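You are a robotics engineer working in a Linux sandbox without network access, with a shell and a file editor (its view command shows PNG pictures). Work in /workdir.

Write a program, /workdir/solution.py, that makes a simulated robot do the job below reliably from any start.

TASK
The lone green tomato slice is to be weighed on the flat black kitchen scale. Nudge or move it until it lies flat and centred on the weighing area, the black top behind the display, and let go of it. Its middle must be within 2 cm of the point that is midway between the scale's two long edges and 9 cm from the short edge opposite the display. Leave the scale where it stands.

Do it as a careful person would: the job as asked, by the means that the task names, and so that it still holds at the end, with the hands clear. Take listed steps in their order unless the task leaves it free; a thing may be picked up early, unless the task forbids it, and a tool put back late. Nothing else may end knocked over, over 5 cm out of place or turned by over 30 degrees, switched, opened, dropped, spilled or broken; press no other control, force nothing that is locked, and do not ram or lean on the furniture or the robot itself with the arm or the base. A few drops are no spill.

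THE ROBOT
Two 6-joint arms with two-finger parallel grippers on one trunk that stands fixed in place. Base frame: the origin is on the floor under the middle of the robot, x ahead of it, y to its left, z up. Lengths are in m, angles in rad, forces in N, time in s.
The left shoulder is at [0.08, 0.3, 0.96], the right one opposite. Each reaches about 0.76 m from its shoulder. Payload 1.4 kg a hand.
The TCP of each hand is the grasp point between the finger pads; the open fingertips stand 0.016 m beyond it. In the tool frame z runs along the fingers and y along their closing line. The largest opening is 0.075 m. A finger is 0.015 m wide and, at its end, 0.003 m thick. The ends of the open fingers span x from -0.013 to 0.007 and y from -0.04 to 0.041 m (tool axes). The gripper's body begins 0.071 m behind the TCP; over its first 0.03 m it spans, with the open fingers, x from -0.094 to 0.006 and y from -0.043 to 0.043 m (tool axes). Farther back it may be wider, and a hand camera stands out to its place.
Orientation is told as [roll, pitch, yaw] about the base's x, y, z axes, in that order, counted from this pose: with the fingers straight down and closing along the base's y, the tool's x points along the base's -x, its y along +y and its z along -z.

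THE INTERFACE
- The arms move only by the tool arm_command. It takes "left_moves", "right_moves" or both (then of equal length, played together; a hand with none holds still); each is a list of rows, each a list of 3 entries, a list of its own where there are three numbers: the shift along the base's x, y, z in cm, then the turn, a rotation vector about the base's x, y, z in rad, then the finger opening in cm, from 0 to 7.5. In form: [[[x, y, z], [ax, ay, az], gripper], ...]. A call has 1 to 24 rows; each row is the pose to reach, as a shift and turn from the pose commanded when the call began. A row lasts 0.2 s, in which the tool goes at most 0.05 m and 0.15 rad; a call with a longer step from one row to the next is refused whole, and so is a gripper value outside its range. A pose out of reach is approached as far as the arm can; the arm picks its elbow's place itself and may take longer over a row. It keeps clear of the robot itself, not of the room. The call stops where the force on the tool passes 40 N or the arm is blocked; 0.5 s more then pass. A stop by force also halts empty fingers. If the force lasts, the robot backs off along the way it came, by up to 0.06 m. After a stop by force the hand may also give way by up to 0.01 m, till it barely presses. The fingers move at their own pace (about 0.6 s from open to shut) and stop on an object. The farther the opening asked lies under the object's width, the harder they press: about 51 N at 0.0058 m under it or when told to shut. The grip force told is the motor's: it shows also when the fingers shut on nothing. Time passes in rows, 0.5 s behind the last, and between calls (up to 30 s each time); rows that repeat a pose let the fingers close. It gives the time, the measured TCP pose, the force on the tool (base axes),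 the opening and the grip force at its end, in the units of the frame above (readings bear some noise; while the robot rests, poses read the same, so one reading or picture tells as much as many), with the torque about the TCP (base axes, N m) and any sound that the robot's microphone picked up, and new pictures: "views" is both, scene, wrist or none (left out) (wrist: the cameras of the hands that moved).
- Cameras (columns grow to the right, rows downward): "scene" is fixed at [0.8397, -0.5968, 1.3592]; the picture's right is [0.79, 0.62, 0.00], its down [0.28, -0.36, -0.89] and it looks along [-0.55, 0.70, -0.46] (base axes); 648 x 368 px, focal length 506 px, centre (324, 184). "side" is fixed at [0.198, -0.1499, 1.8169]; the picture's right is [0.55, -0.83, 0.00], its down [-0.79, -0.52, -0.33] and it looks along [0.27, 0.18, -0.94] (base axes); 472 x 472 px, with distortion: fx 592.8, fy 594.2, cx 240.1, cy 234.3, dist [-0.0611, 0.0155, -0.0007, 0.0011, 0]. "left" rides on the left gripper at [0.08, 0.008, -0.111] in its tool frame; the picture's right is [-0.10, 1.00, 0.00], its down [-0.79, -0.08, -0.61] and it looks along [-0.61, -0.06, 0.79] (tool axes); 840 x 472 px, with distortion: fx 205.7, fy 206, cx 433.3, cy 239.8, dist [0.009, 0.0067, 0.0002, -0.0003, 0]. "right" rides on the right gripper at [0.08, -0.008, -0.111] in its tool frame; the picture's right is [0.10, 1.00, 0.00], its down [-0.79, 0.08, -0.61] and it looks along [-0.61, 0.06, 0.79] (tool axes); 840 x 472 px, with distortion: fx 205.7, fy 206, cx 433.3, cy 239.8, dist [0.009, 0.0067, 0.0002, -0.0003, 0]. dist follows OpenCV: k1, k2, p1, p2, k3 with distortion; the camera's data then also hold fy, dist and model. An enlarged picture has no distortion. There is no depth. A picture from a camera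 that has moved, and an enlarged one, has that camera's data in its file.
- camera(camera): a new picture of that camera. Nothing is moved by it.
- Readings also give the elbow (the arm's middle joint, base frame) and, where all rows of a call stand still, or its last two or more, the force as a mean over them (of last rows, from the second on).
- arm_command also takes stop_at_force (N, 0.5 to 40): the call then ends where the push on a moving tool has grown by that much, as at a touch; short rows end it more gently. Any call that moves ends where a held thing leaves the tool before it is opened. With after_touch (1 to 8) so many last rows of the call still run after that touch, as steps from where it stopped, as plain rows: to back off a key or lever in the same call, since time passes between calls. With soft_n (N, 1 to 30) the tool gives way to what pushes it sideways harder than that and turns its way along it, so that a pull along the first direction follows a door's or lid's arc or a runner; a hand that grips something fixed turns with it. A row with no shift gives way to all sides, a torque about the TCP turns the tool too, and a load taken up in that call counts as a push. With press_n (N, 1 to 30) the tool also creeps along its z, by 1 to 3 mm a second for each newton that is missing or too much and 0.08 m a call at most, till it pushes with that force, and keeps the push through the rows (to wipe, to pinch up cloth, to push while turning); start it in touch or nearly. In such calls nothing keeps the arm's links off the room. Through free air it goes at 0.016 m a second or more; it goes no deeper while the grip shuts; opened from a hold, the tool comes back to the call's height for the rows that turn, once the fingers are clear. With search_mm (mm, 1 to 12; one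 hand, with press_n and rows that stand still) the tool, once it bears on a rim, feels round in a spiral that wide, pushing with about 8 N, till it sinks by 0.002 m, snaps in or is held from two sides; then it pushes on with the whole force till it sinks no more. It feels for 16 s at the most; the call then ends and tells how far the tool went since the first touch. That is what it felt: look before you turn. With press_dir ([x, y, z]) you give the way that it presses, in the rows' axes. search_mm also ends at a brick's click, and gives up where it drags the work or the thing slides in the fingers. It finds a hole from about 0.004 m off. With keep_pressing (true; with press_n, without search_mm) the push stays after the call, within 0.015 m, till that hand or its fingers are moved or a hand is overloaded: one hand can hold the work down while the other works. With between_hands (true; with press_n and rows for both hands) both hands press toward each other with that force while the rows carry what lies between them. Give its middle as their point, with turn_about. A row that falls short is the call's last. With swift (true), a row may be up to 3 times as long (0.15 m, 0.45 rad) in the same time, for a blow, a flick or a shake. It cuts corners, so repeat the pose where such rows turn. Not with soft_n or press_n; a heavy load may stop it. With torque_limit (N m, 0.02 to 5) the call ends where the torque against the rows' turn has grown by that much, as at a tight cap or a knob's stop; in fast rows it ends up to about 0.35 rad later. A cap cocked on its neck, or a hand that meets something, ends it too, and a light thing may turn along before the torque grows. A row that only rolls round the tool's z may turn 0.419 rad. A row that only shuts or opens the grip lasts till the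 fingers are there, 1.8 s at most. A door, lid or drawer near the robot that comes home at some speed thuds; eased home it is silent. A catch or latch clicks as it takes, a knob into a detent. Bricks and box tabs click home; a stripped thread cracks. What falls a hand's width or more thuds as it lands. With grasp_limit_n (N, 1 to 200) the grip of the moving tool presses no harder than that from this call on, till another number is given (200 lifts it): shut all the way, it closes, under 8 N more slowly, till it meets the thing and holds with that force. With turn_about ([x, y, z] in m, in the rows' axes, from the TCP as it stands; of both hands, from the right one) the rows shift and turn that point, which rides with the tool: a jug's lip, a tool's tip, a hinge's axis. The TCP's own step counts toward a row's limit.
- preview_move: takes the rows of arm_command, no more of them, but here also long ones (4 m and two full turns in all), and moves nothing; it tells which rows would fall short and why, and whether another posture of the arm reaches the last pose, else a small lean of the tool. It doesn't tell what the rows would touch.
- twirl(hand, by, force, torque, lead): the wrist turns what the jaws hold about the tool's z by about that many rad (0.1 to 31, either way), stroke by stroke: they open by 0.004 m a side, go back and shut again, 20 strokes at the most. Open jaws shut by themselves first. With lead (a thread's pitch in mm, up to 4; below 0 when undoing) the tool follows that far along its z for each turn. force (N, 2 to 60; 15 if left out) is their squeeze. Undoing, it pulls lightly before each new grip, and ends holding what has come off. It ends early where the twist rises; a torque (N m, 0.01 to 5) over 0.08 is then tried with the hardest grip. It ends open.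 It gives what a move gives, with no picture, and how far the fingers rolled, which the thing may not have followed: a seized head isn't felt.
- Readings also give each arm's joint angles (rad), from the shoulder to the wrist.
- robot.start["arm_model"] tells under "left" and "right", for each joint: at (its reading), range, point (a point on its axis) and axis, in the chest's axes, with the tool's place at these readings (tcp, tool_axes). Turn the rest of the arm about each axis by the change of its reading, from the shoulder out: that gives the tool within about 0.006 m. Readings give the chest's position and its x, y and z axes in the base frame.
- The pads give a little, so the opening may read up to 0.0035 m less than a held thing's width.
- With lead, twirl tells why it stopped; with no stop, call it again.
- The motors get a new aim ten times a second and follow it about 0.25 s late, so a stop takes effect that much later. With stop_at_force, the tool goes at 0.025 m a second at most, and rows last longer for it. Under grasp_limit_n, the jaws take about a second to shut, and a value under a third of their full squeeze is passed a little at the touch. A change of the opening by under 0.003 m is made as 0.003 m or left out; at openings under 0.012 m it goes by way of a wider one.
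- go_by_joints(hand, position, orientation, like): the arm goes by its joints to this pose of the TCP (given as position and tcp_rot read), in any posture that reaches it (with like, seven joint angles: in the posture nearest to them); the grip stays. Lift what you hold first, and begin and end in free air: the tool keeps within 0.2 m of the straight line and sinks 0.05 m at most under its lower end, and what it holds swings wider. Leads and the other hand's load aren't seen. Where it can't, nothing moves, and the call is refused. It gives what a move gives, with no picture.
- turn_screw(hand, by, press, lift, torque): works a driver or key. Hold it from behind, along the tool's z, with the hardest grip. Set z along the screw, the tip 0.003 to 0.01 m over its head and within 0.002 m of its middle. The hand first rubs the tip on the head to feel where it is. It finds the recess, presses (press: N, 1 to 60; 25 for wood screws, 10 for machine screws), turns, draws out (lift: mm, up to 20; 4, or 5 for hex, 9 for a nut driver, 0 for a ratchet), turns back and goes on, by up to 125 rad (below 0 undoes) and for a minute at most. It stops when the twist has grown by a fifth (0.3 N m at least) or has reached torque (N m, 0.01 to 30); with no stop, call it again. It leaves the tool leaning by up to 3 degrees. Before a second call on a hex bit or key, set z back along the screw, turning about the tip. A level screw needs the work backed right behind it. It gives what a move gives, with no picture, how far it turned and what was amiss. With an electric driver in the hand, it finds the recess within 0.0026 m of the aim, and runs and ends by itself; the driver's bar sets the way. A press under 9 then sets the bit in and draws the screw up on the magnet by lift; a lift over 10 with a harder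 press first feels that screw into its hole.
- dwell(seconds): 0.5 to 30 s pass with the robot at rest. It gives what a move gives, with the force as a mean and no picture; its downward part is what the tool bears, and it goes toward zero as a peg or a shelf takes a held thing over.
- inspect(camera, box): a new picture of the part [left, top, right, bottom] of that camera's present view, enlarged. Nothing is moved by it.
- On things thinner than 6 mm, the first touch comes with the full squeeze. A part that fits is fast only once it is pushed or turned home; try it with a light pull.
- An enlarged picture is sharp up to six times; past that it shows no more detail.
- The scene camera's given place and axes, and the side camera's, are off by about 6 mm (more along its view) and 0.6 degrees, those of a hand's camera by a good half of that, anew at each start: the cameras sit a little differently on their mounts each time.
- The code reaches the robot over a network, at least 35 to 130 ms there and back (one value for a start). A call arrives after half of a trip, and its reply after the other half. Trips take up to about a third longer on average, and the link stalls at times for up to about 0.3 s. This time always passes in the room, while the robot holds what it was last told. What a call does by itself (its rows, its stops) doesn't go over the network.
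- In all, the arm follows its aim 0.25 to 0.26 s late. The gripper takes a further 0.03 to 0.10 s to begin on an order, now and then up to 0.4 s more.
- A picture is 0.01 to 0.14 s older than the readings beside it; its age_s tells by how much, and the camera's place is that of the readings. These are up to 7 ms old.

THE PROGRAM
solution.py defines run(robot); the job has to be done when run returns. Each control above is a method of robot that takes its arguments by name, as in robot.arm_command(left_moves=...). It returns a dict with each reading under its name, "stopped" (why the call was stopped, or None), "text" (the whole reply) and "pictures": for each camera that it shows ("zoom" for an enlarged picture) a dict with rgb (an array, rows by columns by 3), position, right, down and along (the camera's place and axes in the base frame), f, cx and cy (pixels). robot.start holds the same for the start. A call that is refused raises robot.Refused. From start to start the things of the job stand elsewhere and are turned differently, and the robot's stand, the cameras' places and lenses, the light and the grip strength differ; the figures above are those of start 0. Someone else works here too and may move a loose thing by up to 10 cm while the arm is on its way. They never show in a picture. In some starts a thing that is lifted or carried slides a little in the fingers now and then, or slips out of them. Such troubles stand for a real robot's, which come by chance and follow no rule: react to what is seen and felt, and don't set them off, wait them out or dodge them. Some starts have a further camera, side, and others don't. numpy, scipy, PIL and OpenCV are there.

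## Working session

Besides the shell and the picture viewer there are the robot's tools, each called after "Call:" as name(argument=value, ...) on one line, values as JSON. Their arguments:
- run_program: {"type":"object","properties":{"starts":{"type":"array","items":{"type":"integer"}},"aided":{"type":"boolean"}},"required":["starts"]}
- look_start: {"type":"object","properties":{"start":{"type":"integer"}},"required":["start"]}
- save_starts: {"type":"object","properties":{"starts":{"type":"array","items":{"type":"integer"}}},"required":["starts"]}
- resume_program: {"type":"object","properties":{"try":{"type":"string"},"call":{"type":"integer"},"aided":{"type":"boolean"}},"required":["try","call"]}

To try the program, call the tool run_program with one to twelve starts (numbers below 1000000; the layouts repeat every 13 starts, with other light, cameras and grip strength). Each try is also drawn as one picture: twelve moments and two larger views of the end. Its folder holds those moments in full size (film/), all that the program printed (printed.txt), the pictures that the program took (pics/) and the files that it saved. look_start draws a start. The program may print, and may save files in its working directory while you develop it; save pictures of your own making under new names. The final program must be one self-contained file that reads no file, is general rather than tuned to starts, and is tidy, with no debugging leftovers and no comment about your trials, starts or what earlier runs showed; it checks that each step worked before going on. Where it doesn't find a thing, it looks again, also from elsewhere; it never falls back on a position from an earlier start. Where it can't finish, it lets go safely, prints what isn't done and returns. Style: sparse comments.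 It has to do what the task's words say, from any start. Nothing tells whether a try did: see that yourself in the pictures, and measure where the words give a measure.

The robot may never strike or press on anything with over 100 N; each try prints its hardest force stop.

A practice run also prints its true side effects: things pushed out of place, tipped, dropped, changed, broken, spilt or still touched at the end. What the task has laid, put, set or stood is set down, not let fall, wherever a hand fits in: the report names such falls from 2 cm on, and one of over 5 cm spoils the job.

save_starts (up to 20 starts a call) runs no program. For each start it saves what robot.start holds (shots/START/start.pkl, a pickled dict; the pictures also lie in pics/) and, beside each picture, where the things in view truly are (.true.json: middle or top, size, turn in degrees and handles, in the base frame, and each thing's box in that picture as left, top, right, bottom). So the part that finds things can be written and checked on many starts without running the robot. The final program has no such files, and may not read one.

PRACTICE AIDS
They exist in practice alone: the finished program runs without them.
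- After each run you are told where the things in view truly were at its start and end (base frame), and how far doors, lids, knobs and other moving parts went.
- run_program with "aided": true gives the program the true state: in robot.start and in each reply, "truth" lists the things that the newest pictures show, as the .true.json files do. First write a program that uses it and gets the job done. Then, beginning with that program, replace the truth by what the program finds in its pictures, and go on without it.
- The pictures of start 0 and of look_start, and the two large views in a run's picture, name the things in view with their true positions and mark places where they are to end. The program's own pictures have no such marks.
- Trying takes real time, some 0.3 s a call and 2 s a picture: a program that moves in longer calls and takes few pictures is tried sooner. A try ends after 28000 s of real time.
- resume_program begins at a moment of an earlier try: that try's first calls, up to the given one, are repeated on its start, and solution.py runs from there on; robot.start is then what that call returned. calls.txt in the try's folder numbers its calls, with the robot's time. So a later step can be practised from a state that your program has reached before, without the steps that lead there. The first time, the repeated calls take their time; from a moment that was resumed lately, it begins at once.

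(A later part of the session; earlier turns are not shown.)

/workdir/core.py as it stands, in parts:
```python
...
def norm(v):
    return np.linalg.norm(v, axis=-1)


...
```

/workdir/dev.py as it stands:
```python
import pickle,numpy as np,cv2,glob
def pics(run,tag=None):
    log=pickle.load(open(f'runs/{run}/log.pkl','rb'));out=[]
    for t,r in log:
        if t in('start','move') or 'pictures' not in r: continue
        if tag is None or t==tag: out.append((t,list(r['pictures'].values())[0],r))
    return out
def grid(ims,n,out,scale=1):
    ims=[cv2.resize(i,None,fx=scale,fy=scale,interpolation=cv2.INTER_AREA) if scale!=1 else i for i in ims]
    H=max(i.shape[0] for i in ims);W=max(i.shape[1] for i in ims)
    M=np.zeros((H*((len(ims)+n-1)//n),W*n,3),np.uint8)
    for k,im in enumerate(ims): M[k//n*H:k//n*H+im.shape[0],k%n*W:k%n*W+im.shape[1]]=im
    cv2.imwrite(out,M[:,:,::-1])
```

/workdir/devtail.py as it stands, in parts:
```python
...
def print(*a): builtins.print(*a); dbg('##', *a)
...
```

Call:
run_program(starts=[52410,52411,52412,52413,52414,52415,52416,52417,52418,52419,52420,52421])

```text
start 52410: the program ran to its end; ended at 40 s after 27 calls; force stops 0; side effects: none; picture: runs/026_start52410/film.png
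truly, at the start (base frame, m): green tomato slice middle [0.609, -0.073, 0.933], turned -65.0 degrees; kitchen scale pan top [0.643, -0.095, 0.928], turned -45.0 degrees; kitchen scale tare button middle [0.609, -0.207, 0.929], slid to -0.0 (shut 0.0, open 0.002); sunflower oil bottle middle [0.636, 0.255, 1.046], turned -45.0 degrees; kitchen scale middle [0.631, -0.107, 0.919], turned -45.0 degrees; lid middle [0.636, 0.255, 1.177], turned -45.0 degrees; cupboard door middle [0.489, -0.165, 0.515], turned to 0.0 degrees (shut 0.0, open 94.0); buttermilk carton middle [0.771, 0.106, 1.026], turned -35.0 degrees
truly, at the end (base frame, m): green tomato slice middle [0.645, -0.094, 0.933], turned -67.0 degrees; kitchen scale pan top [0.643, -0.095, 0.928], turned -45.0 degrees; kitchen scale tare button middle [0.609, -0.207, 0.929], slid to -0.0 (shut 0.0, open 0.002); kitchen scale middle [0.631, -0.107, 0.919], turned -45.0 degrees; sunflower oil bottle middle [0.636, 0.255, 1.046], turned -45.0 degrees; lid middle [0.636, 0.255, 1.177], turned -45.0 degrees; lid middle [0.771, 0.106, 1.141], turned -35.0 degrees; buttermilk carton middle [0.771, 0.106, 1.026], turned -35.0 degrees; measuring jug middle [0.843, -0.319, 0.982], turned -15.0 degrees
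truly, parts that move: kitchen scale tare button slides from 0 (shut) to 2 (open) mm: -0 at the start, -0 to -0 on the way, -0 at the end; cupboard door turns from 0 (shut) to 94 (open) degrees: 0 at the start, 0 to 0 on the way, 0 at the end
Done: the slice lies 0.1 cm from the middle of the weighing area.

start 52411: the program ran to its end; ended at 40 s after 27 calls; force stops 0; side effects: none; picture: runs/026_start52411/film.png
truly, at the start (base frame, m): green tomato slice middle [0.626, -0.104, 0.933], turned 133.0 degrees; kitchen scale pan top [0.607, -0.058, 0.928], turned -45.0 degrees; kitchen scale tare button middle [0.572, -0.17, 0.929], slid to -0.0 (shut 0.0, open 0.002); sunflower oil bottle middle [0.636, 0.255, 1.046], turned -45.0 degrees; kitchen scale middle [0.594, -0.071, 0.919], turned -45.0 degrees; lid middle [0.636, 0.255, 1.177], turned -45.0 degrees; cupboard door middle [0.489, -0.165, 0.515], turned to 0.0 degrees (shut 0.0, open 94.0); measuring jug middle [0.806, -0.282, 0.982], turned -15.0 degrees; buttermilk carton middle [0.771, 0.106, 1.026], turned -35.0 degrees
truly, at the end (base frame, m): green tomato slice middle [0.611, -0.058, 0.933], turned 140.0 degrees; kitchen scale pan top [0.607, -0.058, 0.928], turned -45.0 degrees; kitchen scale tare button middle [0.572, -0.17, 0.929], slid to -0.0 (shut 0.0, open 0.002); kitchen scale middle [0.594, -0.071, 0.919], turned -45.0 degrees; sunflower oil bottle middle [0.636, 0.255, 1.046], turned -45.0 degrees; lid middle [0.636, 0.255, 1.177], turned -45.0 degrees; measuring jug middle [0.806, -0.282, 0.982], turned -15.0 degrees; lid middle [0.771, 0.106, 1.141], turned -35.0 degrees; buttermilk carton middle [0.771, 0.106, 1.026], turned -35.0 degrees
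truly, parts that move: kitchen scale tare button slides from 0 (shut) to 2 (open) mm: -0 at the start, -0 to -0 on the way, -0 at the end; cupboard door turns from 0 (shut) to 94 (open) degrees: 0 at the start, 0 to 0 on the way, 0 at the end
Done: the slice lies 0.5 cm from the middle of the weighing area.

start 52412: the program ran to its end; ended at 36 s after 23 calls; force stops 0; side effects: none; picture: runs/026_start52412/film.png
truly, at the start (base frame, m): green tomato slice middle [0.646, -0.061, 0.933], turned -159.0 degrees; kitchen scale pan top [0.623, -0.074, 0.928], turned -45.0 degrees; kitchen scale tare button middle [0.588, -0.187, 0.929], slid to -0.0 (shut 0.0, open 0.002); sunflower oil bottle middle [0.636, 0.255, 1.046], turned -45.0 degrees; kitchen scale middle [0.61, -0.087, 0.919], turned -45.0 degrees; lid middle [0.636, 0.255, 1.177], turned -45.0 degrees; cupboard door middle [0.489, -0.165, 0.515], turned to 0.0 degrees (shut 0.0, open 94.0); measuring jug middle [0.822, -0.299, 0.982], turned -15.0 degrees; buttermilk carton middle [0.771, 0.106, 1.026], turned -35.0 degrees
truly, at the end (base frame, m): green tomato slice middle [0.624, -0.07, 0.933], turned -159.0 degrees; kitchen scale pan top [0.623, -0.074, 0.928], turned -45.0 degrees; kitchen scale tare button middle [0.588, -0.187, 0.929], slid to -0.0 (shut 0.0, open 0.002); kitchen scale middle [0.61, -0.087, 0.919], turned -45.0 degrees; sunflower oil bottle middle [0.636, 0.255, 1.046], turned -45.0 degrees; lid middle [0.636, 0.255, 1.177], turned -45.0 degrees; lid middle [0.771, 0.106, 1.141], turned -35.0 degrees; buttermilk carton middle [0.771, 0.106, 1.026], turned -35.0 degrees; measuring jug middle [0.822, -0.299, 0.982], turned -15.0 degrees
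truly, parts that move: kitchen scale tare button slides from 0 (shut) to 2 (open) mm: -0 at the start, -0 to -0 on the way, -0 at the end; cupboard door turns from 0 (shut) to 94 (open) degrees: 0 at the start, 0 to 0 on the way, 0 at the end
Done: the slice lies 0.4 cm from the middle of the weighing area.

start 52413: the program ran to its end; ended at 38 s after 25 calls; force stops 0; side effects: none; picture: runs/026_start52413/film.png
truly, at the start (base frame, m): green tomato slice middle [0.531, 0.069, 0.933], turned -146.0 degrees; kitchen scale pan top [0.52, 0.029, 0.928], turned -45.0 degrees; kitchen scale tare button middle [0.485, -0.083, 0.929], slid to -0.0 (shut 0.0, open 0.002); kitchen scale middle [0.507, 0.016, 0.919], turned -45.0 degrees; sunflower oil bottle middle [0.672, 0.219, 1.046], turned -45.0 degrees; measuring jug middle [0.719, -0.195, 0.982], turned -15.0 degrees; cupboard door middle [0.524, -0.2, 0.515], turned to 0.0 degrees (shut 0.0, open 94.0); lid middle [0.672, 0.219, 1.177], turned -45.0 degrees
truly, at the end (base frame, m): green tomato slice middle [0.523, 0.026, 0.933], turned -149.0 degrees; kitchen scale pan top [0.52, 0.029, 0.928], turned -45.0 degrees; kitchen scale tare button middle [0.485, -0.083, 0.929], slid to -0.0 (shut 0.0, open 0.002); kitchen scale middle [0.507, 0.016, 0.919], turned -45.0 degrees; sunflower oil bottle middle [0.672, 0.219, 1.046], turned -45.0 degrees; lid middle [0.672, 0.219, 1.177], turned -45.0 degrees; measuring jug middle [0.719, -0.195, 0.982], turned -15.0 degrees; cupboard door middle [0.524, -0.2, 0.515], turned to 0.0 degrees (shut 0.0, open 94.0)
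truly, parts that move: kitchen scale tare button slides from 0 (shut) to 2 (open) mm: -0 at the start, -0 to -0 on the way, -0 at the end; cupboard door turns from 0 (shut) to 94 (open) degrees: 0 at the start, 0 to 0 on the way, 0 at the end
Done: the slice lies 0.4 cm from the middle of the weighing area.

start 52414: the program ran to its end; ended at 38 s after 25 calls; force stops 0; side effects: none; picture: runs/026_start52414/film.png
truly, at the start (base frame, m): green tomato slice middle [0.472, -0.129, 0.933], turned -97.0 degrees; kitchen scale pan top [0.511, -0.097, 0.928], turned -45.0 degrees; kitchen scale tare button middle [0.477, -0.209, 0.929], slid to -0.0 (shut 0.0, open 0.002); kitchen scale middle [0.499, -0.11, 0.919], turned -45.0 degrees; measuring jug middle [0.71, -0.322, 0.982], turned -15.0 degrees; sunflower oil bottle middle [0.707, 0.184, 1.046], turned -45.0 degrees; cupboard door middle [0.559, -0.236, 0.515], turned to 0.0 degrees (shut 0.0, open 94.0); lid middle [0.707, 0.184, 1.177], turned -45.0 degrees
truly, at the end (base frame, m): green tomato slice middle [0.513, -0.098, 0.933], turned -96.0 degrees; kitchen scale pan top [0.511, -0.097, 0.928], turned -45.0 degrees; kitchen scale tare button middle [0.477, -0.209, 0.929], slid to -0.0 (shut 0.0, open 0.002); kitchen scale middle [0.499, -0.11, 0.919], turned -45.0 degrees; sunflower oil bottle middle [0.707, 0.184, 1.046], turned -45.0 degrees; measuring jug middle [0.71, -0.322, 0.982], turned -15.0 degrees; lid middle [0.707, 0.184, 1.177], turned -45.0 degrees
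truly, parts that move: kitchen scale tare button slides from 0 (shut) to 2 (open) mm: -0 at the start, -0 to -0 on the way, -0 at the end; cupboard door turns from 0 (shut) to 94 (open) degrees: 0 at the start, 0 to 0 on the way, 0 at the end
Done: the slice lies 0.3 cm from the middle of the weighing area.

start 52415: the program ran to its end; ended at 37 s after 23 calls; force stops 0; side effects: none; picture: runs/026_start52415/film.png
truly, at the start (base frame, m): green tomato slice middle [0.492, 0.005, 0.933], turned 156.0 degrees; kitchen scale pan top [0.554, -0.005, 0.928], turned -45.0 degrees; kitchen scale tare button middle [0.519, -0.117, 0.929], slid to -0.0 (shut 0.0, open 0.002); sunflower oil bottle middle [0.636, 0.255, 1.046], turned -45.0 degrees; kitchen scale middle [0.541, -0.018, 0.919], turned -45.0 degrees; measuring jug middle [0.753, -0.229, 0.982], turned -15.0 degrees; lid middle [0.636, 0.255, 1.177], turned -45.0 degrees; cupboard door middle [0.489, -0.165, 0.515], turned to 0.0 degrees (shut 0.0, open 94.0); buttermilk carton middle [0.771, 0.106, 1.026], turned -35.0 degrees
truly, at the end (base frame, m): green tomato slice middle [0.552, -0.004, 0.933], turned 153.0 degrees; kitchen scale pan top [0.554, -0.005, 0.928], turned -45.0 degrees; kitchen scale tare button middle [0.519, -0.117, 0.929], slid to -0.0 (shut 0.0, open 0.002); kitchen scale middle [0.541, -0.018, 0.919], turned -45.0 degrees; sunflower oil bottle middle [0.636, 0.255, 1.046], turned -45.0 degrees; lid middle [0.636, 0.255, 1.177], turned -45.0 degrees; measuring jug middle [0.753, -0.229, 0.982], turned -15.0 degrees; lid middle [0.771, 0.106, 1.141], turned -35.0 degrees; buttermilk carton middle [0.771, 0.106, 1.026], turned -35.0 degrees
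truly, parts that move: kitchen scale tare button slides from 0 (shut) to 2 (open) mm: -0 at the start, -0 to -0 on the way, -0 at the end; cupboard door turns from 0 (shut) to 94 (open) degrees: 0 at the start, 0 to 0 on the way, 0 at the end
Done: the slice lies 0.2 cm from the middle of the weighing area.

start 52416: the program ran to its end; ended at 38 s after 23 calls; force stops 0; side effects: none; picture: runs/026_start52416/film.png
truly, at the start (base frame, m): green tomato slice middle [0.566, -0.001, 0.933], turned 173.0 degrees; kitchen scale pan top [0.579, -0.03, 0.928], turned -45.0 degrees; kitchen scale tare button middle [0.544, -0.143, 0.929], slid to -0.0 (shut 0.0, open 0.002); sunflower oil bottle middle [0.636, 0.255, 1.046], turned -45.0 degrees; kitchen scale middle [0.566, -0.043, 0.919], turned -45.0 degrees; lid middle [0.636, 0.255, 1.177], turned -45.0 degrees; measuring jug middle [0.779, -0.256, 0.982], turned -15.0 degrees; cupboard door middle [0.489, -0.165, 0.515], turned to 0.0 degrees (shut 0.0, open 94.0); buttermilk carton middle [0.771, 0.106, 1.026], turned -35.0 degrees
truly, at the end (base frame, m): green tomato slice middle [0.582, -0.026, 0.933], turned 170.0 degrees; kitchen scale pan top [0.579, -0.03, 0.928], turned -45.0 degrees; kitchen scale tare button middle [0.544, -0.143, 0.929], slid to -0.0 (shut 0.0, open 0.002); kitchen scale middle [0.566, -0.043, 0.919], turned -45.0 degrees; sunflower oil bottle middle [0.636, 0.255, 1.046], turned -45.0 degrees; lid middle [0.636, 0.255, 1.177], turned -45.0 degrees; measuring jug middle [0.779, -0.256, 0.982], turned -15.0 degrees; lid middle [0.771, 0.106, 1.141], turned -35.0 degrees; buttermilk carton middle [0.771, 0.106, 1.026], turned -35.0 degrees
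truly, parts that move: kitchen scale tare button slides from 0 (shut) to 2 (open) mm: -0 at the start, -0 to -0 on the way, -0 at the end; cupboard door turns from 0 (shut) to 94 (open) degrees: 0 at the start, 0 to 0 on the way, 0 at the end
Done: the slice lies 0.4 cm from the middle of the weighing area.

start 52417: the program ran to its end; ended at 40 s after 26 calls; force stops 0; side effects: none; picture: runs/026_start52417/film.png
truly, at the start (base frame, m): green tomato slice middle [0.552, -0.119, 0.935], turned 2.0 degrees; kitchen scale pan top [0.573, -0.035, 0.928], turned -45.0 degrees; kitchen scale tare button middle [0.538, -0.148, 0.929], slid to -0.0 (shut 0.0, open 0.002); sunflower oil bottle middle [0.672, 0.148, 1.046], turned -45.0 degrees; kitchen scale middle [0.56, -0.048, 0.919], turned -45.0 degrees; lid middle [0.672, 0.148, 1.177], turned -45.0 degrees; cupboard door middle [0.524, -0.271, 0.515], turned to 0.0 degrees (shut 0.0, open 94.0)
truly, at the end (base frame, m): green tomato slice middle [0.574, -0.037, 0.933], turned 9.0 degrees; kitchen scale pan top [0.573, -0.035, 0.928], turned -45.0 degrees; kitchen scale tare button middle [0.538, -0.148, 0.929], slid to -0.0 (shut 0.0, open 0.002); kitchen scale middle [0.56, -0.048, 0.919], turned -45.0 degrees; sunflower oil bottle middle [0.672, 0.148, 1.046], turned -45.0 degrees; lid middle [0.672, 0.148, 1.177], turned -45.0 degrees; measuring jug middle [0.771, -0.26, 0.982], turned -15.0 degrees; lid middle [0.806, 0.0, 1.141], turned -35.0 degrees; buttermilk carton middle [0.806, 0.0, 1.026], turned -35.0 degrees
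truly, parts that move: kitchen scale tare button slides from 0 (shut) to 2 (open) mm: -0 at the start, -0 to -0 on the way, -0 at the end; cupboard door turns from 0 (shut) to 94 (open) degrees: 0 at the start, 0 to 0 on the way, 0 at the end
Done: the slice lies 0.3 cm from the middle of the weighing area.

start 52418: the program ran to its end; ended at 3 s after 1 calls; force stops 1, the hardest at 120 N; side effects: sink is still touched; picture: runs/026_start52418/film.png
truly, at the start (base frame, m): green tomato slice middle [0.431, -0.434, 0.933], turned 38.0 degrees; kitchen scale pan top [0.468, -0.481, 0.928], turned -90.0 degrees; kitchen scale tare button middle [0.364, -0.535, 0.929], slid to -0.0 (shut 0.0, open 0.002); kitchen scale middle [0.45, -0.481, 0.919], turned -90.0 degrees
truly, at the end (base frame, m): green tomato slice middle [0.431, -0.434, 0.933], turned 38.0 degrees; kitchen scale pan top [0.468, -0.481, 0.928], turned -90.0 degrees; kitchen scale tare button middle [0.364, -0.535, 0.929], slid to -0.0 (shut 0.0, open 0.002); kitchen scale middle [0.45, -0.481, 0.919], turned -90.0 degrees
truly, parts that move: kitchen scale tare button slides from 0 (shut) to 2 (open) mm: -0 at the start, -0 to -0 on the way, -0 at the end
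Not done: the slice isn't centred on the scale (stopped in row 1 (right hand): the force on the tool passed its limit at 120 N (the readings are from after the stop); the commanded pose is now the measured one).

start 52419: the program ran to its end; ended at 37 s after 23 calls; force stops 0; side effects: none; picture: runs/026_start52419/film.png
truly, at the start (base frame, m): green tomato slice middle [0.565, -0.105, 0.933], turned 87.0 degrees; kitchen scale pan top [0.545, -0.067, 0.928], turned -45.0 degrees; kitchen scale tare button middle [0.511, -0.18, 0.929], slid to -0.0 (shut 0.0, open 0.002); kitchen scale middle [0.532, -0.08, 0.919], turned -45.0 degrees; sunflower oil bottle middle [0.707, 0.113, 1.046], turned -45.0 degrees; measuring jug middle [0.745, -0.292, 0.982], turned -15.0 degrees; cupboard door middle [0.559, -0.306, 0.515], turned to 0.0 degrees (shut 0.0, open 94.0)
truly, at the end (base frame, m): green tomato slice middle [0.548, -0.066, 0.933], turned 91.0 degrees; kitchen scale pan top [0.545, -0.067, 0.928], turned -45.0 degrees; kitchen scale tare button middle [0.511, -0.18, 0.929], slid to -0.0 (shut 0.0, open 0.002); kitchen scale middle [0.532, -0.08, 0.919], turned -45.0 degrees; sunflower oil bottle middle [0.707, 0.113, 1.046], turned -45.0 degrees; measuring jug middle [0.745, -0.292, 0.982], turned -15.0 degrees; lid middle [0.707, 0.113, 1.177], turned -45.0 degrees
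truly, parts that move: kitchen scale tare button slides from 0 (shut) to 2 (open) mm: -0 at the start, -0 to -0 on the way, -0 at the end; cupboard door turns from 0 (shut) to 94 (open) degrees: 0 at the start, 0 to 0 on the way, 0 at the end
Done: the slice lies 0.3 cm from the middle of the weighing area.

start 52420: the program ran to its end; ended at 42 s after 27 calls; force stops 0; side effects: none; picture: runs/026_start52420/film.png
truly, at the start (base frame, m): green tomato slice middle [0.556, -0.116, 0.933], turned -73.0 degrees; kitchen scale pan top [0.5, -0.108, 0.928], turned -45.0 degrees; kitchen scale tare button middle [0.465, -0.221, 0.929], slid to -0.0 (shut 0.0, open 0.002); kitchen scale middle [0.487, -0.121, 0.919], turned -45.0 degrees; sunflower oil bottle middle [0.672, 0.148, 1.046], turned -45.0 degrees; measuring jug middle [0.699, -0.333, 0.982], turned -15.0 degrees; cupboard door middle [0.524, -0.271, 0.515], turned to 0.0 degrees (shut 0.0, open 94.0); lid middle [0.672, 0.148, 1.177], turned -45.0 degrees
truly, at the end (base frame, m): green tomato slice middle [0.5, -0.108, 0.933], turned -70.0 degrees; kitchen scale pan top [0.5, -0.108, 0.928], turned -45.0 degrees; kitchen scale tare button middle [0.465, -0.221, 0.929], slid to -0.0 (shut 0.0, open 0.002); kitchen scale middle [0.487, -0.121, 0.919], turned -45.0 degrees; sunflower oil bottle middle [0.672, 0.148, 1.046], turned -45.0 degrees; measuring jug middle [0.699, -0.333, 0.982], turned -15.0 degrees; lid middle [0.672, 0.148, 1.177], turned -45.0 degrees
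truly, parts that move: kitchen scale tare button slides from 0 (shut) to 2 (open) mm: -0 at the start, -0 to -0 on the way, -0 at the end; cupboard door turns from 0 (shut) to 94 (open) degrees: 0 at the start, 0 to 0 on the way, 0 at the end
Done: the slice lies 0.1 cm from the middle of the weighing area.

start 52421: the program ran to its end; ended at 39 s after 27 calls; force stops 0; side effects: none; picture: runs/026_start52421/film.png
truly, at the start (base frame, m): green tomato slice middle [0.58, 0.021, 0.933], turned 1.0 degrees; kitchen scale pan top [0.535, 0.014, 0.928], turned -45.0 degrees; kitchen scale tare button middle [0.5, -0.098, 0.929], slid to -0.0 (shut 0.0, open 0.002); kitchen scale middle [0.522, 0.001, 0.919], turned -45.0 degrees; measuring jug middle [0.735, -0.211, 0.982], turned -15.0 degrees; sunflower oil bottle middle [0.707, 0.184, 1.046], turned -45.0 degrees; cupboard door middle [0.559, -0.236, 0.515], turned to 0.0 degrees (shut 0.0, open 94.0); lid middle [0.707, 0.184, 1.177], turned -45.0 degrees
truly, at the end (base frame, m): green tomato slice middle [0.536, 0.019, 0.933], turned -2.0 degrees; kitchen scale pan top [0.535, 0.014, 0.928], turned -45.0 degrees; kitchen scale tare button middle [0.5, -0.098, 0.929], slid to -0.0 (shut 0.0, open 0.002); kitchen scale middle [0.522, 0.001, 0.919], turned -45.0 degrees; sunflower oil bottle middle [0.707, 0.184, 1.046], turned -45.0 degrees; measuring jug middle [0.735, -0.211, 0.982], turned -15.0 degrees; lid middle [0.707, 0.184, 1.177], turned -45.0 degrees; cupboard door middle [0.559, -0.236, 0.515], turned to 0.0 degrees (shut 0.0, open 94.0)
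truly, parts that move: kitchen scale tare button slides from 0 (shut) to 2 (open) mm: -0 at the start, -0 to -0 on the way, -0 at the end; cupboard door turns from 0 (shut) to 94 (open) degrees: 0 at the start, 0 to 0 on the way, 0 at the end
Done: the slice lies 0.3 cm from the middle of the weighing area.
```

Call:
run_program(starts=[730500,730501,730502,730503,730504,730505,730506,730507,730508,730509,730510,730511])

```text
start 730500: the program ran to its end; ended at 40 s after 27 calls; force stops 0; side effects: none; picture: runs/027_start730500/film.png
truly, at the start (base frame, m): green tomato slice middle [0.556, -0.116, 0.933], turned -73.0 degrees; kitchen scale pan top [0.5, -0.108, 0.928], turned -45.0 degrees; kitchen scale tare button middle [0.465, -0.221, 0.929], slid to -0.0 (shut 0.0, open 0.002); kitchen scale middle [0.487, -0.121, 0.919], turned -45.0 degrees; sunflower oil bottle middle [0.672, 0.148, 1.046], turned -45.0 degrees; measuring jug middle [0.699, -0.333, 0.982], turned -15.0 degrees; lid middle [0.672, 0.148, 1.177], turned -45.0 degrees; cupboard door middle [0.524, -0.271, 0.515], turned to 0.0 degrees (shut 0.0, open 94.0)
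truly, at the end (base frame, m): green tomato slice middle [0.5, -0.109, 0.933], turned -70.0 degrees; kitchen scale pan top [0.5, -0.108, 0.928], turned -45.0 degrees; kitchen scale tare button middle [0.465, -0.221, 0.929], slid to -0.0 (shut 0.0, open 0.002); kitchen scale middle [0.487, -0.121, 0.919], turned -45.0 degrees; sunflower oil bottle middle [0.672, 0.148, 1.046], turned -45.0 degrees; measuring jug middle [0.699, -0.333, 0.982], turned -15.0 degrees; lid middle [0.672, 0.148, 1.177], turned -45.0 degrees
truly, parts that move: kitchen scale tare button slides from 0 (shut) to 2 (open) mm: -0 at the start, -0 to -0 on the way, -0 at the end; cupboard door turns from 0 (shut) to 94 (open) degrees: 0 at the start, 0 to 0 on the way, 0 at the end
Done: the slice lies 0.3 cm from the middle of the weighing area.

start 730501: the program ran to its end; ended at 42 s after 27 calls; force stops 0; side effects: none; picture: runs/027_start730501/film.png
truly, at the start (base frame, m): green tomato slice middle [0.58, 0.021, 0.933], turned 1.0 degrees; kitchen scale pan top [0.535, 0.014, 0.928], turned -45.0 degrees; kitchen scale tare button middle [0.5, -0.098, 0.929], slid to -0.0 (shut 0.0, open 0.002); kitchen scale middle [0.522, 0.001, 0.919], turned -45.0 degrees; measuring jug middle [0.735, -0.211, 0.982], turned -15.0 degrees; sunflower oil bottle middle [0.707, 0.184, 1.046], turned -45.0 degrees; cupboard door middle [0.559, -0.236, 0.515], turned to 0.0 degrees (shut 0.0, open 94.0); lid middle [0.707, 0.184, 1.177], turned -45.0 degrees
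truly, at the end (base frame, m): green tomato slice middle [0.539, 0.013, 0.933], turned -2.0 degrees; kitchen scale pan top [0.535, 0.014, 0.928], turned -45.0 degrees; kitchen scale tare button middle [0.5, -0.098, 0.929], slid to -0.0 (shut 0.0, open 0.002); kitchen scale middle [0.522, 0.001, 0.919], turned -45.0 degrees; sunflower oil bottle middle [0.707, 0.184, 1.046], turned -45.0 degrees; measuring jug middle [0.735, -0.211, 0.982], turned -15.0 degrees; lid middle [0.707, 0.184, 1.177], turned -45.0 degrees; cupboard door middle [0.559, -0.236, 0.515], turned to 0.0 degrees (shut 0.0, open 94.0)
truly, parts that move: kitchen scale tare button slides from 0 (shut) to 2 (open) mm: -0 at the start, -0 to -0 on the way, -0 at the end; cupboard door turns from 0 (shut) to 94 (open) degrees: 0 at the start, 0 to 0 on the way, 0 at the end
Done: the slice lies 0.5 cm from the middle of the weighing area.

start 730502: the program ran to its end; ended at 41 s after 25 calls; force stops 0; side effects: none; picture: runs/027_start730502/film.png
truly, at the start (base frame, m): green tomato slice middle [0.5, 0.035, 0.933], turned 169.0 degrees; kitchen scale pan top [0.51, -0.028, 0.928], turned -45.0 degrees; kitchen scale tare button middle [0.475, -0.14, 0.929], slid to -0.0 (shut 0.0, open 0.002); kitchen scale middle [0.497, -0.04, 0.919], turned -45.0 degrees; measuring jug middle [0.709, -0.252, 0.982], turned -15.0 degrees; sunflower oil bottle middle [0.707, 0.255, 1.046], turned -45.0 degrees; cupboard door middle [0.559, -0.165, 0.515], turned to 0.0 degrees (shut 0.0, open 94.0); lid middle [0.707, 0.255, 1.177], turned -45.0 degrees
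truly, at the end (base frame, m): green tomato slice middle [0.512, -0.026, 0.933], turned 165.0 degrees; kitchen scale pan top [0.51, -0.028, 0.928], turned -45.0 degrees; kitchen scale tare button middle [0.475, -0.14, 0.929], slid to -0.0 (shut 0.0, open 0.002); kitchen scale middle [0.497, -0.04, 0.919], turned -45.0 degrees; measuring jug middle [0.709, -0.252, 0.982], turned -15.0 degrees; sunflower oil bottle middle [0.707, 0.255, 1.046], turned -45.0 degrees; lid middle [0.707, 0.255, 1.177], turned -45.0 degrees; cupboard door middle [0.559, -0.165, 0.515], turned to 0.0 degrees (shut 0.0, open 94.0)
truly, parts that move: kitchen scale tare button slides from 0 (shut) to 2 (open) mm: -0 at the start, -0 to -0 on the way, -0 at the end; cupboard door turns from 0 (shut) to 94 (open) degrees: 0 at the start, 0 to 0 on the way, 0 at the end
Done: the slice lies 0.2 cm from the middle of the weighing area.

start 730503: the program ran to its end; ended at 40 s after 27 calls; force stops 0; side effects: none; picture: runs/027_start730503/film.png
truly, at the start (base frame, m): green tomato slice middle [0.609, -0.073, 0.933], turned -65.0 degrees; kitchen scale pan top [0.643, -0.095, 0.928], turned -45.0 degrees; kitchen scale tare button middle [0.609, -0.207, 0.929], slid to -0.0 (shut 0.0, open 0.002); sunflower oil bottle middle [0.636, 0.255, 1.046], turned -45.0 degrees; kitchen scale middle [0.631, -0.107, 0.919], turned -45.0 degrees; lid middle [0.636, 0.255, 1.177], turned -45.0 degrees; cupboard door middle [0.489, -0.165, 0.515], turned to 0.0 degrees (shut 0.0, open 94.0); buttermilk carton middle [0.771, 0.106, 1.026], turned -35.0 degrees
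truly, at the end (base frame, m): green tomato slice middle [0.641, -0.095, 0.933], turned -66.0 degrees; kitchen scale pan top [0.643, -0.095, 0.928], turned -45.0 degrees; kitchen scale tare button middle [0.609, -0.207, 0.929], slid to -0.0 (shut 0.0, open 0.002); kitchen scale middle [0.631, -0.107, 0.919], turned -45.0 degrees; sunflower oil bottle middle [0.636, 0.255, 1.046], turned -45.0 degrees; lid middle [0.636, 0.255, 1.177], turned -45.0 degrees; lid middle [0.771, 0.106, 1.141], turned -35.0 degrees; buttermilk carton middle [0.771, 0.106, 1.026], turned -35.0 degrees; measuring jug middle [0.843, -0.319, 0.982], turned -15.0 degrees
truly, parts that move: kitchen scale tare button slides from 0 (shut) to 2 (open) mm: -0 at the start, -0 to -0 on the way, -0 at the end; cupboard door turns from 0 (shut) to 94 (open) degrees: 0 at the start, 0 to 0 on the way, 0 at the end
Done: the slice lies 0.4 cm from the middle of the weighing area.

start 730504: the program ran to its end; ended at 72 s after 49 calls; force stops 0; side effects: none; picture: runs/027_start730504/film.png
truly, at the start (base frame, m): green tomato slice middle [0.626, -0.104, 0.933], turned 133.0 degrees; kitchen scale pan top [0.607, -0.058, 0.928], turned -45.0 degrees; kitchen scale tare button middle [0.572, -0.17, 0.929], slid to -0.0 (shut 0.0, open 0.002); sunflower oil bottle middle [0.636, 0.255, 1.046], turned -45.0 degrees; kitchen scale middle [0.594, -0.071, 0.919], turned -45.0 degrees; lid middle [0.636, 0.255, 1.177], turned -45.0 degrees; cupboard door middle [0.489, -0.165, 0.515], turned to 0.0 degrees (shut 0.0, open 94.0); measuring jug middle [0.806, -0.282, 0.982], turned -15.0 degrees; buttermilk carton middle [0.771, 0.106, 1.026], turned -35.0 degrees
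truly, at the end (base frame, m): green tomato slice middle [0.612, -0.058, 0.933], turned 157.0 degrees; kitchen scale pan top [0.607, -0.058, 0.928], turned -45.0 degrees; kitchen scale tare button middle [0.572, -0.17, 0.929], slid to -0.0 (shut 0.0, open 0.002); kitchen scale middle [0.594, -0.071, 0.919], turned -45.0 degrees; sunflower oil bottle middle [0.636, 0.255, 1.046], turned -45.0 degrees; lid middle [0.636, 0.255, 1.177], turned -45.0 degrees; measuring jug middle [0.806, -0.282, 0.982], turned -15.0 degrees; lid middle [0.771, 0.106, 1.141], turned -35.0 degrees; buttermilk carton middle [0.771, 0.106, 1.026], turned -35.0 degrees
truly, parts that move: kitchen scale tare button slides from 0 (shut) to 2 (open) mm: -0 at the start, -0 to -0 on the way, -0 at the end; cupboard door turns from 0 (shut) to 94 (open) degrees: 0 at the start, 0 to 0 on the way, 0 at the end
Done: the slice lies 0.5 cm from the middle of the weighing area.

start 730505: the program ran to its end; ended at 36 s after 25 calls; force stops 0; side effects: none; picture: runs/027_start730505/film.png
truly, at the start (base frame, m): green tomato slice middle [0.646, -0.061, 0.933], turned -159.0 degrees; kitchen scale pan top [0.623, -0.074, 0.928], turned -45.0 degrees; kitchen scale tare button middle [0.588, -0.187, 0.929], slid to -0.0 (shut 0.0, open 0.002); sunflower oil bottle middle [0.636, 0.255, 1.046], turned -45.0 degrees; kitchen scale middle [0.61, -0.087, 0.919], turned -45.0 degrees; lid middle [0.636, 0.255, 1.177], turned -45.0 degrees; cupboard door middle [0.489, -0.165, 0.515], turned to 0.0 degrees (shut 0.0, open 94.0); measuring jug middle [0.822, -0.299, 0.982], turned -15.0 degrees; buttermilk carton middle [0.771, 0.106, 1.026], turned -35.0 degrees
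truly, at the end (base frame, m): green tomato slice middle [0.624, -0.073, 0.933], turned -159.0 degrees; kitchen scale pan top [0.623, -0.074, 0.928], turned -45.0 degrees; kitchen scale tare button middle [0.588, -0.187, 0.929], slid to -0.0 (shut 0.0, open 0.002); kitchen scale middle [0.61, -0.087, 0.919], turned -45.0 degrees; sunflower oil bottle middle [0.636, 0.255, 1.046], turned -45.0 degrees; lid middle [0.636, 0.255, 1.177], turned -45.0 degrees; measuring jug middle [0.822, -0.299, 0.982], turned -15.0 degrees; lid middle [0.771, 0.106, 1.141], turned -35.0 degrees; buttermilk carton middle [0.771, 0.106, 1.026], turned -35.0 degrees
truly, parts that move: kitchen scale tare button slides from 0 (shut) to 2 (open) mm: -0 at the start, -0 to -0 on the way, -0 at the end; cupboard door turns from 0 (shut) to 94 (open) degrees: 0 at the start, 0 to 0 on the way, 0 at the end
Done: the slice lies 0.2 cm from the middle of the weighing area.

start 730506: the program ran to its end; ended at 38 s after 25 calls; force stops 0; side effects: none; picture: runs/027_start730506/film.png
truly, at the start (base frame, m): green tomato slice middle [0.531, 0.069, 0.933], turned -146.0 degrees; kitchen scale pan top [0.52, 0.029, 0.928], turned -45.0 degrees; kitchen scale tare button middle [0.485, -0.083, 0.929], slid to -0.0 (shut 0.0, open 0.002); kitchen scale middle [0.507, 0.016, 0.919], turned -45.0 degrees; sunflower oil bottle middle [0.672, 0.219, 1.046], turned -45.0 degrees; measuring jug middle [0.719, -0.195, 0.982], turned -15.0 degrees; cupboard door middle [0.524, -0.2, 0.515], turned to 0.0 degrees (shut 0.0, open 94.0); lid middle [0.672, 0.219, 1.177], turned -45.0 degrees
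truly, at the end (base frame, m): green tomato slice middle [0.523, 0.031, 0.933], turned -150.0 degrees; kitchen scale pan top [0.52, 0.029, 0.928], turned -45.0 degrees; kitchen scale tare button middle [0.485, -0.083, 0.929], slid to -0.0 (shut 0.0, open 0.002); kitchen scale middle [0.507, 0.016, 0.919], turned -45.0 degrees; sunflower oil bottle middle [0.672, 0.219, 1.046], turned -45.0 degrees; lid middle [0.672, 0.219, 1.177], turned -45.0 degrees; measuring jug middle [0.719, -0.195, 0.982], turned -15.0 degrees; cupboard door middle [0.524, -0.2, 0.515], turned to 0.0 degrees (shut 0.0, open 94.0)
truly, parts that move: kitchen scale tare button slides from 0 (shut) to 2 (open) mm: -0 at the start, -0 to -0 on the way, -0 at the end; cupboard door turns from 0 (shut) to 94 (open) degrees: 0 at the start, 0 to 0 on the way, 0 at the end
Done: the slice lies 0.3 cm from the middle of the weighing area.

start 730507: the program ran to its end; ended at 36 s after 23 calls; force stops 0; side effects: none; picture: runs/027_start730507/film.png
truly, at the start (base frame, m): green tomato slice middle [0.472, -0.129, 0.933], turned -97.0 degrees; kitchen scale pan top [0.511, -0.097, 0.928], turned -45.0 degrees; kitchen scale tare button middle [0.477, -0.209, 0.929], slid to -0.0 (shut 0.0, open 0.002); kitchen scale middle [0.499, -0.11, 0.919], turned -45.0 degrees; measuring jug middle [0.71, -0.322, 0.982], turned -15.0 degrees; sunflower oil bottle middle [0.707, 0.184, 1.046], turned -45.0 degrees; cupboard door middle [0.559, -0.236, 0.515], turned to 0.0 degrees (shut 0.0, open 94.0); lid middle [0.707, 0.184, 1.177], turned -45.0 degrees
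truly, at the end (base frame, m): green tomato slice middle [0.512, -0.098, 0.933], turned -94.0 degrees; kitchen scale pan top [0.511, -0.097, 0.928], turned -45.0 degrees; kitchen scale tare button middle [0.477, -0.209, 0.929], slid to -0.0 (shut 0.0, open 0.002); kitchen scale middle [0.499, -0.11, 0.919], turned -45.0 degrees; sunflower oil bottle middle [0.707, 0.184, 1.046], turned -45.0 degrees; measuring jug middle [0.71, -0.322, 0.982], turned -15.0 degrees; lid middle [0.707, 0.184, 1.177], turned -45.0 degrees
truly, parts that move: kitchen scale tare button slides from 0 (shut) to 2 (open) mm: -0 at the start, -0 to -0 on the way, -0 at the end; cupboard door turns from 0 (shut) to 94 (open) degrees: 0 at the start, 0 to 0 on the way, 0 at the end
Done: the slice lies 0.2 cm from the middle of the weighing area.

start 730508: the program ran to its end; ended at 42 s after 27 calls; force stops 0; side effects: none; picture: runs/027_start730508/film.png
truly, at the start (base frame, m): green tomato slice middle [0.492, 0.005, 0.933], turned 156.0 degrees; kitchen scale pan top [0.554, -0.005, 0.928], turned -45.0 degrees; kitchen scale tare button middle [0.519, -0.117, 0.929], slid to -0.0 (shut 0.0, open 0.002); sunflower oil bottle middle [0.636, 0.255, 1.046], turned -45.0 degrees; kitchen scale middle [0.541, -0.018, 0.919], turned -45.0 degrees; measuring jug middle [0.753, -0.229, 0.982], turned -15.0 degrees; lid middle [0.636, 0.255, 1.177], turned -45.0 degrees; cupboard door middle [0.489, -0.165, 0.515], turned to 0.0 degrees (shut 0.0, open 94.0); buttermilk carton middle [0.771, 0.106, 1.026], turned -35.0 degrees
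truly, at the end (base frame, m): green tomato slice middle [0.551, -0.004, 0.933], turned 163.0 degrees; kitchen scale pan top [0.554, -0.005, 0.928], turned -45.0 degrees; kitchen scale tare button middle [0.519, -0.117, 0.929], slid to -0.0 (shut 0.0, open 0.002); kitchen scale middle [0.541, -0.018, 0.919], turned -45.0 degrees; sunflower oil bottle middle [0.636, 0.255, 1.046], turned -45.0 degrees; lid middle [0.636, 0.255, 1.177], turned -45.0 degrees; measuring jug middle [0.753, -0.229, 0.982], turned -15.0 degrees; lid middle [0.771, 0.106, 1.141], turned -35.0 degrees; buttermilk carton middle [0.771, 0.106, 1.026], turned -35.0 degrees; cupboard door middle [0.489, -0.165, 0.515], turned to 0.0 degrees (shut 0.0, open 94.0)
truly, parts that move: kitchen scale tare button slides from 0 (shut) to 2 (open) mm: -0 at the start, -0 to -0 on the way, -0 at the end; cupboard door turns from 0 (shut) to 94 (open) degrees: 0 at the start, 0 to 0 on the way, 0 at the end
Done: the slice lies 0.3 cm from the middle of the weighing area.

start 730509: the program ran to its end; ended at 40 s after 29 calls; force stops 0; side effects: none; picture: runs/027_start730509/film.png
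truly, at the start (base frame, m): green tomato slice middle [0.566, -0.001, 0.933], turned 173.0 degrees; kitchen scale pan top [0.579, -0.03, 0.928], turned -45.0 degrees; kitchen scale tare button middle [0.544, -0.143, 0.929], slid to -0.0 (shut 0.0, open 0.002); sunflower oil bottle middle [0.636, 0.255, 1.046], turned -45.0 degrees; kitchen scale middle [0.566, -0.043, 0.919], turned -45.0 degrees; lid middle [0.636, 0.255, 1.177], turned -45.0 degrees; measuring jug middle [0.779, -0.256, 0.982], turned -15.0 degrees; cupboard door middle [0.489, -0.165, 0.515], turned to 0.0 degrees (shut 0.0, open 94.0); buttermilk carton middle [0.771, 0.106, 1.026], turned -35.0 degrees
truly, at the end (base frame, m): green tomato slice middle [0.58, -0.029, 0.933], turned 172.0 degrees; kitchen scale pan top [0.579, -0.03, 0.928], turned -45.0 degrees; kitchen scale tare button middle [0.544, -0.143, 0.929], slid to -0.0 (shut 0.0, open 0.002); kitchen scale middle [0.566, -0.043, 0.919], turned -45.0 degrees; sunflower oil bottle middle [0.636, 0.255, 1.046], turned -45.0 degrees; lid middle [0.636, 0.255, 1.177], turned -45.0 degrees; lid middle [0.771, 0.106, 1.141], turned -35.0 degrees; buttermilk carton middle [0.771, 0.106, 1.026], turned -35.0 degrees; measuring jug middle [0.779, -0.256, 0.982], turned -15.0 degrees; cupboard door middle [0.489, -0.165, 0.515], turned to 0.0 degrees (shut 0.0, open 94.0)
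truly, parts that move: kitchen scale tare button slides from 0 (shut) to 2 (open) mm: -0 at the start, -0 to -0 on the way, -0 at the end; cupboard door turns from 0 (shut) to 94 (open) degrees: 0 at the start, 0 to 0 on the way, 0 at the end
Done: the slice lies 0.1 cm from the middle of the weighing area.

start 730510: the program ran to its end; ended at 41 s after 26 calls; force stops 0; side effects: none; picture: runs/027_start730510/film.png
truly, at the start (base frame, m): green tomato slice middle [0.552, -0.119, 0.935], turned 2.0 degrees; kitchen scale pan top [0.573, -0.035, 0.928], turned -45.0 degrees; kitchen scale tare button middle [0.538, -0.148, 0.929], slid to -0.0 (shut 0.0, open 0.002); sunflower oil bottle middle [0.672, 0.148, 1.046], turned -45.0 degrees; kitchen scale middle [0.56, -0.048, 0.919], turned -45.0 degrees; cupboard door middle [0.524, -0.271, 0.515], turned to 0.0 degrees (shut 0.0, open 94.0); lid middle [0.672, 0.148, 1.177], turned -45.0 degrees
truly, at the end (base frame, m): green tomato slice middle [0.573, -0.039, 0.933], turned 9.0 degrees; kitchen scale pan top [0.573, -0.035, 0.928], turned -45.0 degrees; kitchen scale tare button middle [0.538, -0.148, 0.929], slid to -0.0 (shut 0.0, open 0.002); kitchen scale middle [0.56, -0.048, 0.919], turned -45.0 degrees; sunflower oil bottle middle [0.672, 0.148, 1.046], turned -45.0 degrees; lid middle [0.672, 0.148, 1.177], turned -45.0 degrees; measuring jug middle [0.771, -0.26, 0.982], turned -15.0 degrees; lid middle [0.806, 0.0, 1.141], turned -35.0 degrees; buttermilk carton middle [0.806, 0.0, 1.026], turned -35.0 degrees
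truly, parts that move: kitchen scale tare button slides from 0 (shut) to 2 (open) mm: -0 at the start, -0 to -0 on the way, -0 at the end; cupboard door turns from 0 (shut) to 94 (open) degrees: 0 at the start, 0 to 0 on the way, 0 at the end
Done: the slice lies 0.5 cm from the middle of the weighing area.

start 730511: the program ran to its end; ended at 6 s after 1 calls; force stops 1, the hardest at 171 N; side effects: sink is still touched; picture: runs/027_start730511/film.png
truly, at the start (base frame, m): green tomato slice middle [0.431, -0.434, 0.933], turned 38.0 degrees; kitchen scale pan top [0.468, -0.481, 0.928], turned -90.0 degrees; kitchen scale tare button middle [0.364, -0.535, 0.929], slid to -0.0 (shut 0.0, open 0.002); kitchen scale middle [0.45, -0.481, 0.919], turned -90.0 degrees
truly, at the end (base frame, m): green tomato slice middle [0.431, -0.434, 0.933], turned 38.0 degrees; kitchen scale pan top [0.468, -0.481, 0.928], turned -90.0 degrees; kitchen scale tare button middle [0.364, -0.535, 0.929], slid to -0.0 (shut 0.0, open 0.002); kitchen scale middle [0.45, -0.481, 0.919], turned -90.0 degrees
truly, parts that move: kitchen scale tare button slides from 0 (shut) to 2 (open) mm: -0 at the start, -0 to -0 on the way, -0 at the end
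Not done: the slice isn't centred on the scale (stopped in row 1 (right hand): the force on the tool passed its limit at 171 N (the readings are from after the stop); the commanded pose is now the measured one).
```

```bash
cd /workdir && python - <<'E'
import pickle,numpy as np
free=[];
for s in range(100):
    d=pickle.load(open(f'shots/{s}/start.pkl','rb'))
    for h in ('left','right'):
        F,M=np.linalg.norm(d[h+'_wrist_force']),np.linalg.norm(d[h+'_moment'])
        if s%13==2 and h=='right': print('jammed',s,round(F,1),round(M,2))
        else: free.append((F,M))
print('free max',np.max(free,0))
E
cat runs/027_start730511/calls.txt; cat runs/027_start730504/calls.txt | tr '\n' ';'; echo; ls runs/027_start730504/pics | tr '\n' ' '; echo; sed -n 1,25p runs/007_start2/printed.txt | cut -c1-200 | head -5; cat show.py
```

```text
jammed 2 15.3 0.44
jammed 15 5.7 2.17
jammed 28 14.6 2.39
jammed 41 2.8 1.56
jammed 54 6.0 0.25
jammed 67 2.1 1.18
jammed 80 4.9 1.45
jammed 93 7.9 0.15
free max [2.64386081 0.09486833]
1 3.9 s arm_command
1 2.1 s arm_command;2 4.5 s arm_command;3 8.3 s arm_command;4 8.4 s inspect;5 8.6 s inspect;6 14.1 s arm_command;7 14.2 s inspect;8 17.1 s arm_command;9 17.2 s inspect;10 18.8 s arm_command;11 18.9 s inspect;12 21.4 s arm_command;13 21.5 s inspect;14 23.1 s arm_command;15 24.3 s arm_command;16 25.5 s arm_command;17 25.6 s inspect;18 29.4 s arm_command;19 29.5 s inspect;20 31.2 s arm_command;21 31.3 s inspect;22 32.7 s arm_command;23 33.9 s arm_command;24 35.1 s arm_command;25 38.0 s arm_command;26 41.4 s arm_command;27 41.5 s inspect;28 46.6 s arm_command;29 46.7 s inspect;30 49.6 s arm_command;31 49.7 s inspect;32 51.3 s arm_command;33 51.4 s inspect;34 54.1 s arm_command;35 54.2 s inspect;36 56.1 s arm_command;37 56.1 s inspect;38 57.7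 s arm_command;39 58.9 s arm_command;40 60.1 s arm_command;41 60.2 s inspect;42 62.2 s arm_command;43 62.3 s inspect;44 63.8 s arm_command;45 65.0 s arm_command;46 66.2 s arm_command;47 69.0 s arm_command;48 72.2 s arm_command;49 72.3 s inspect;
000_left.json 000_left.png 000_right.json 000_right.png 000_scene.json 000_scene.png 000_side.json 000_side.png 005_zoom.json 005_zoom.png 006_zoom.json 006_zoom.png 009_zoom.json 009_zoom.png 011_zoom.json 011_zoom.png 013_zoom.json 013_zoom.png 016_zoom.json 016_zoom.png 020_zoom.json 020_zoom.png 023_zoom.json 023_zoom.png 025_zoom.json 025_zoom.png 033_zoom.json 033_zoom.png 036_zoom.json 036_zoom.png 038_zoom.json 038_zoom.png 040_zoom.json 040_zoom.png 043_zoom.json 043_zoom.png 045_zoom.json 045_zoom.png 050_zoom.json 050_zoom.png 052_zoom.json 052_zoom.png 060_zoom.json 060_zoom.png 
t 1.9 cmd [-30.   0.   0.] [0. 0. 0.] err [28.8  0.  -1.7] [-0.18  0.6  -0.11] F [2.9, 1.2, -0.2] stopped in row 1 (right hand): the force on the tool passed its limit at 122 N (the readings are from 
t 3.5 cmd [-28.8   0.   91.7] [ 0.2 -0.6  0.1] err [ 29.   -0.1 -91.8] [-0.15  0.49 -0.  ] F [-4.3, -1.9, -0.1] stopped in row 1 (right hand): the force on the tool passed its limit at 119 N (the read
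t 5.0 cmd [ 119.3 -107.4  205.5] [ -1.6 -35.2 -35.8] err [-119.4  107.3 -205.4] [ 1.58 35.16 35.83] F [-3.0, -1.8, 1.0] stopped in row 1 (right hand): the force on the tool passed its limit at 116 N (
t 9.5 cmd [ 119.4 -107.3  175.4] [ -1.3 -25.  -36.3] err [-119.4  106.7 -175.5] [ 1.22 24.89 36.56] F [-21.5, -6.7, 1.7] stopped in row 1 (right hand): the force on the tool passed its limit at 121 N 
t 12.9 cmd [ 198.8 -135.4  128.5] [ -1.2 -24.9 -36.6] err [-199.2  135.1 -128.5] [ 1.25 25.01 36.73] F [26.9, 5.4, -6.6] stopped in row 1 (right hand): the force on the tool passed its limit at 107 N 
import sys
from core import *
from dev import *
def draw(e):
    v=View(e['pic'],Pose(*e.get('fit_cam',e['cam'])))
    im=(255*(v.rgb/255)**0.65).astype(np.uint8).copy()
    def pts(P,col):
        for p in v.project(P)[v.shows(P)]: cv2.circle(im,tuple(np.round(p*16).astype(int)),14,col,-1,cv2.LINE_AA,4)
    if 'fit_scale' in e:
        S=Pose(*e['fit_scale']);pts(S.to_base(rounded_rectangle(SCALE_HALF,SCALE_CORNER)[0]),(255,0,0));pts(S.to_base(rounded_rectangle(DISPLAY_HALF,0)[0]+DISPLAY_MIDDLE),(255,0,0))
        b=e['fit_slice']+e.get('body',slice_body());h=cv2.convexHull(np.float32(v.project(b)),returnPoints=False).ravel();pts(b[h],(0,0,255))
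    v.pose=Pose(*e['cam'])
    for f in both_fingers(np.vstack([FINGER_EDGE,FINGER_ROOT]),e['opening']): pts(Pose(*e['hand']).to_base(f),(255,0,255))
    return im
if __name__=='__main__':
    L=pickle.load(open(f'runs/{sys.argv[1]}/log.pkl','rb'))
    ids=[int(a) for a in sys.argv[2:]] or range(len(L))
    ims=[]
    for i in ids:
        im=draw(L[i]);cv2.putText(im,str(i),(5,25),0,.8,(255,255,0),2);ims.append(im)
    grid(ims,2,'tmp/m1.png')
```

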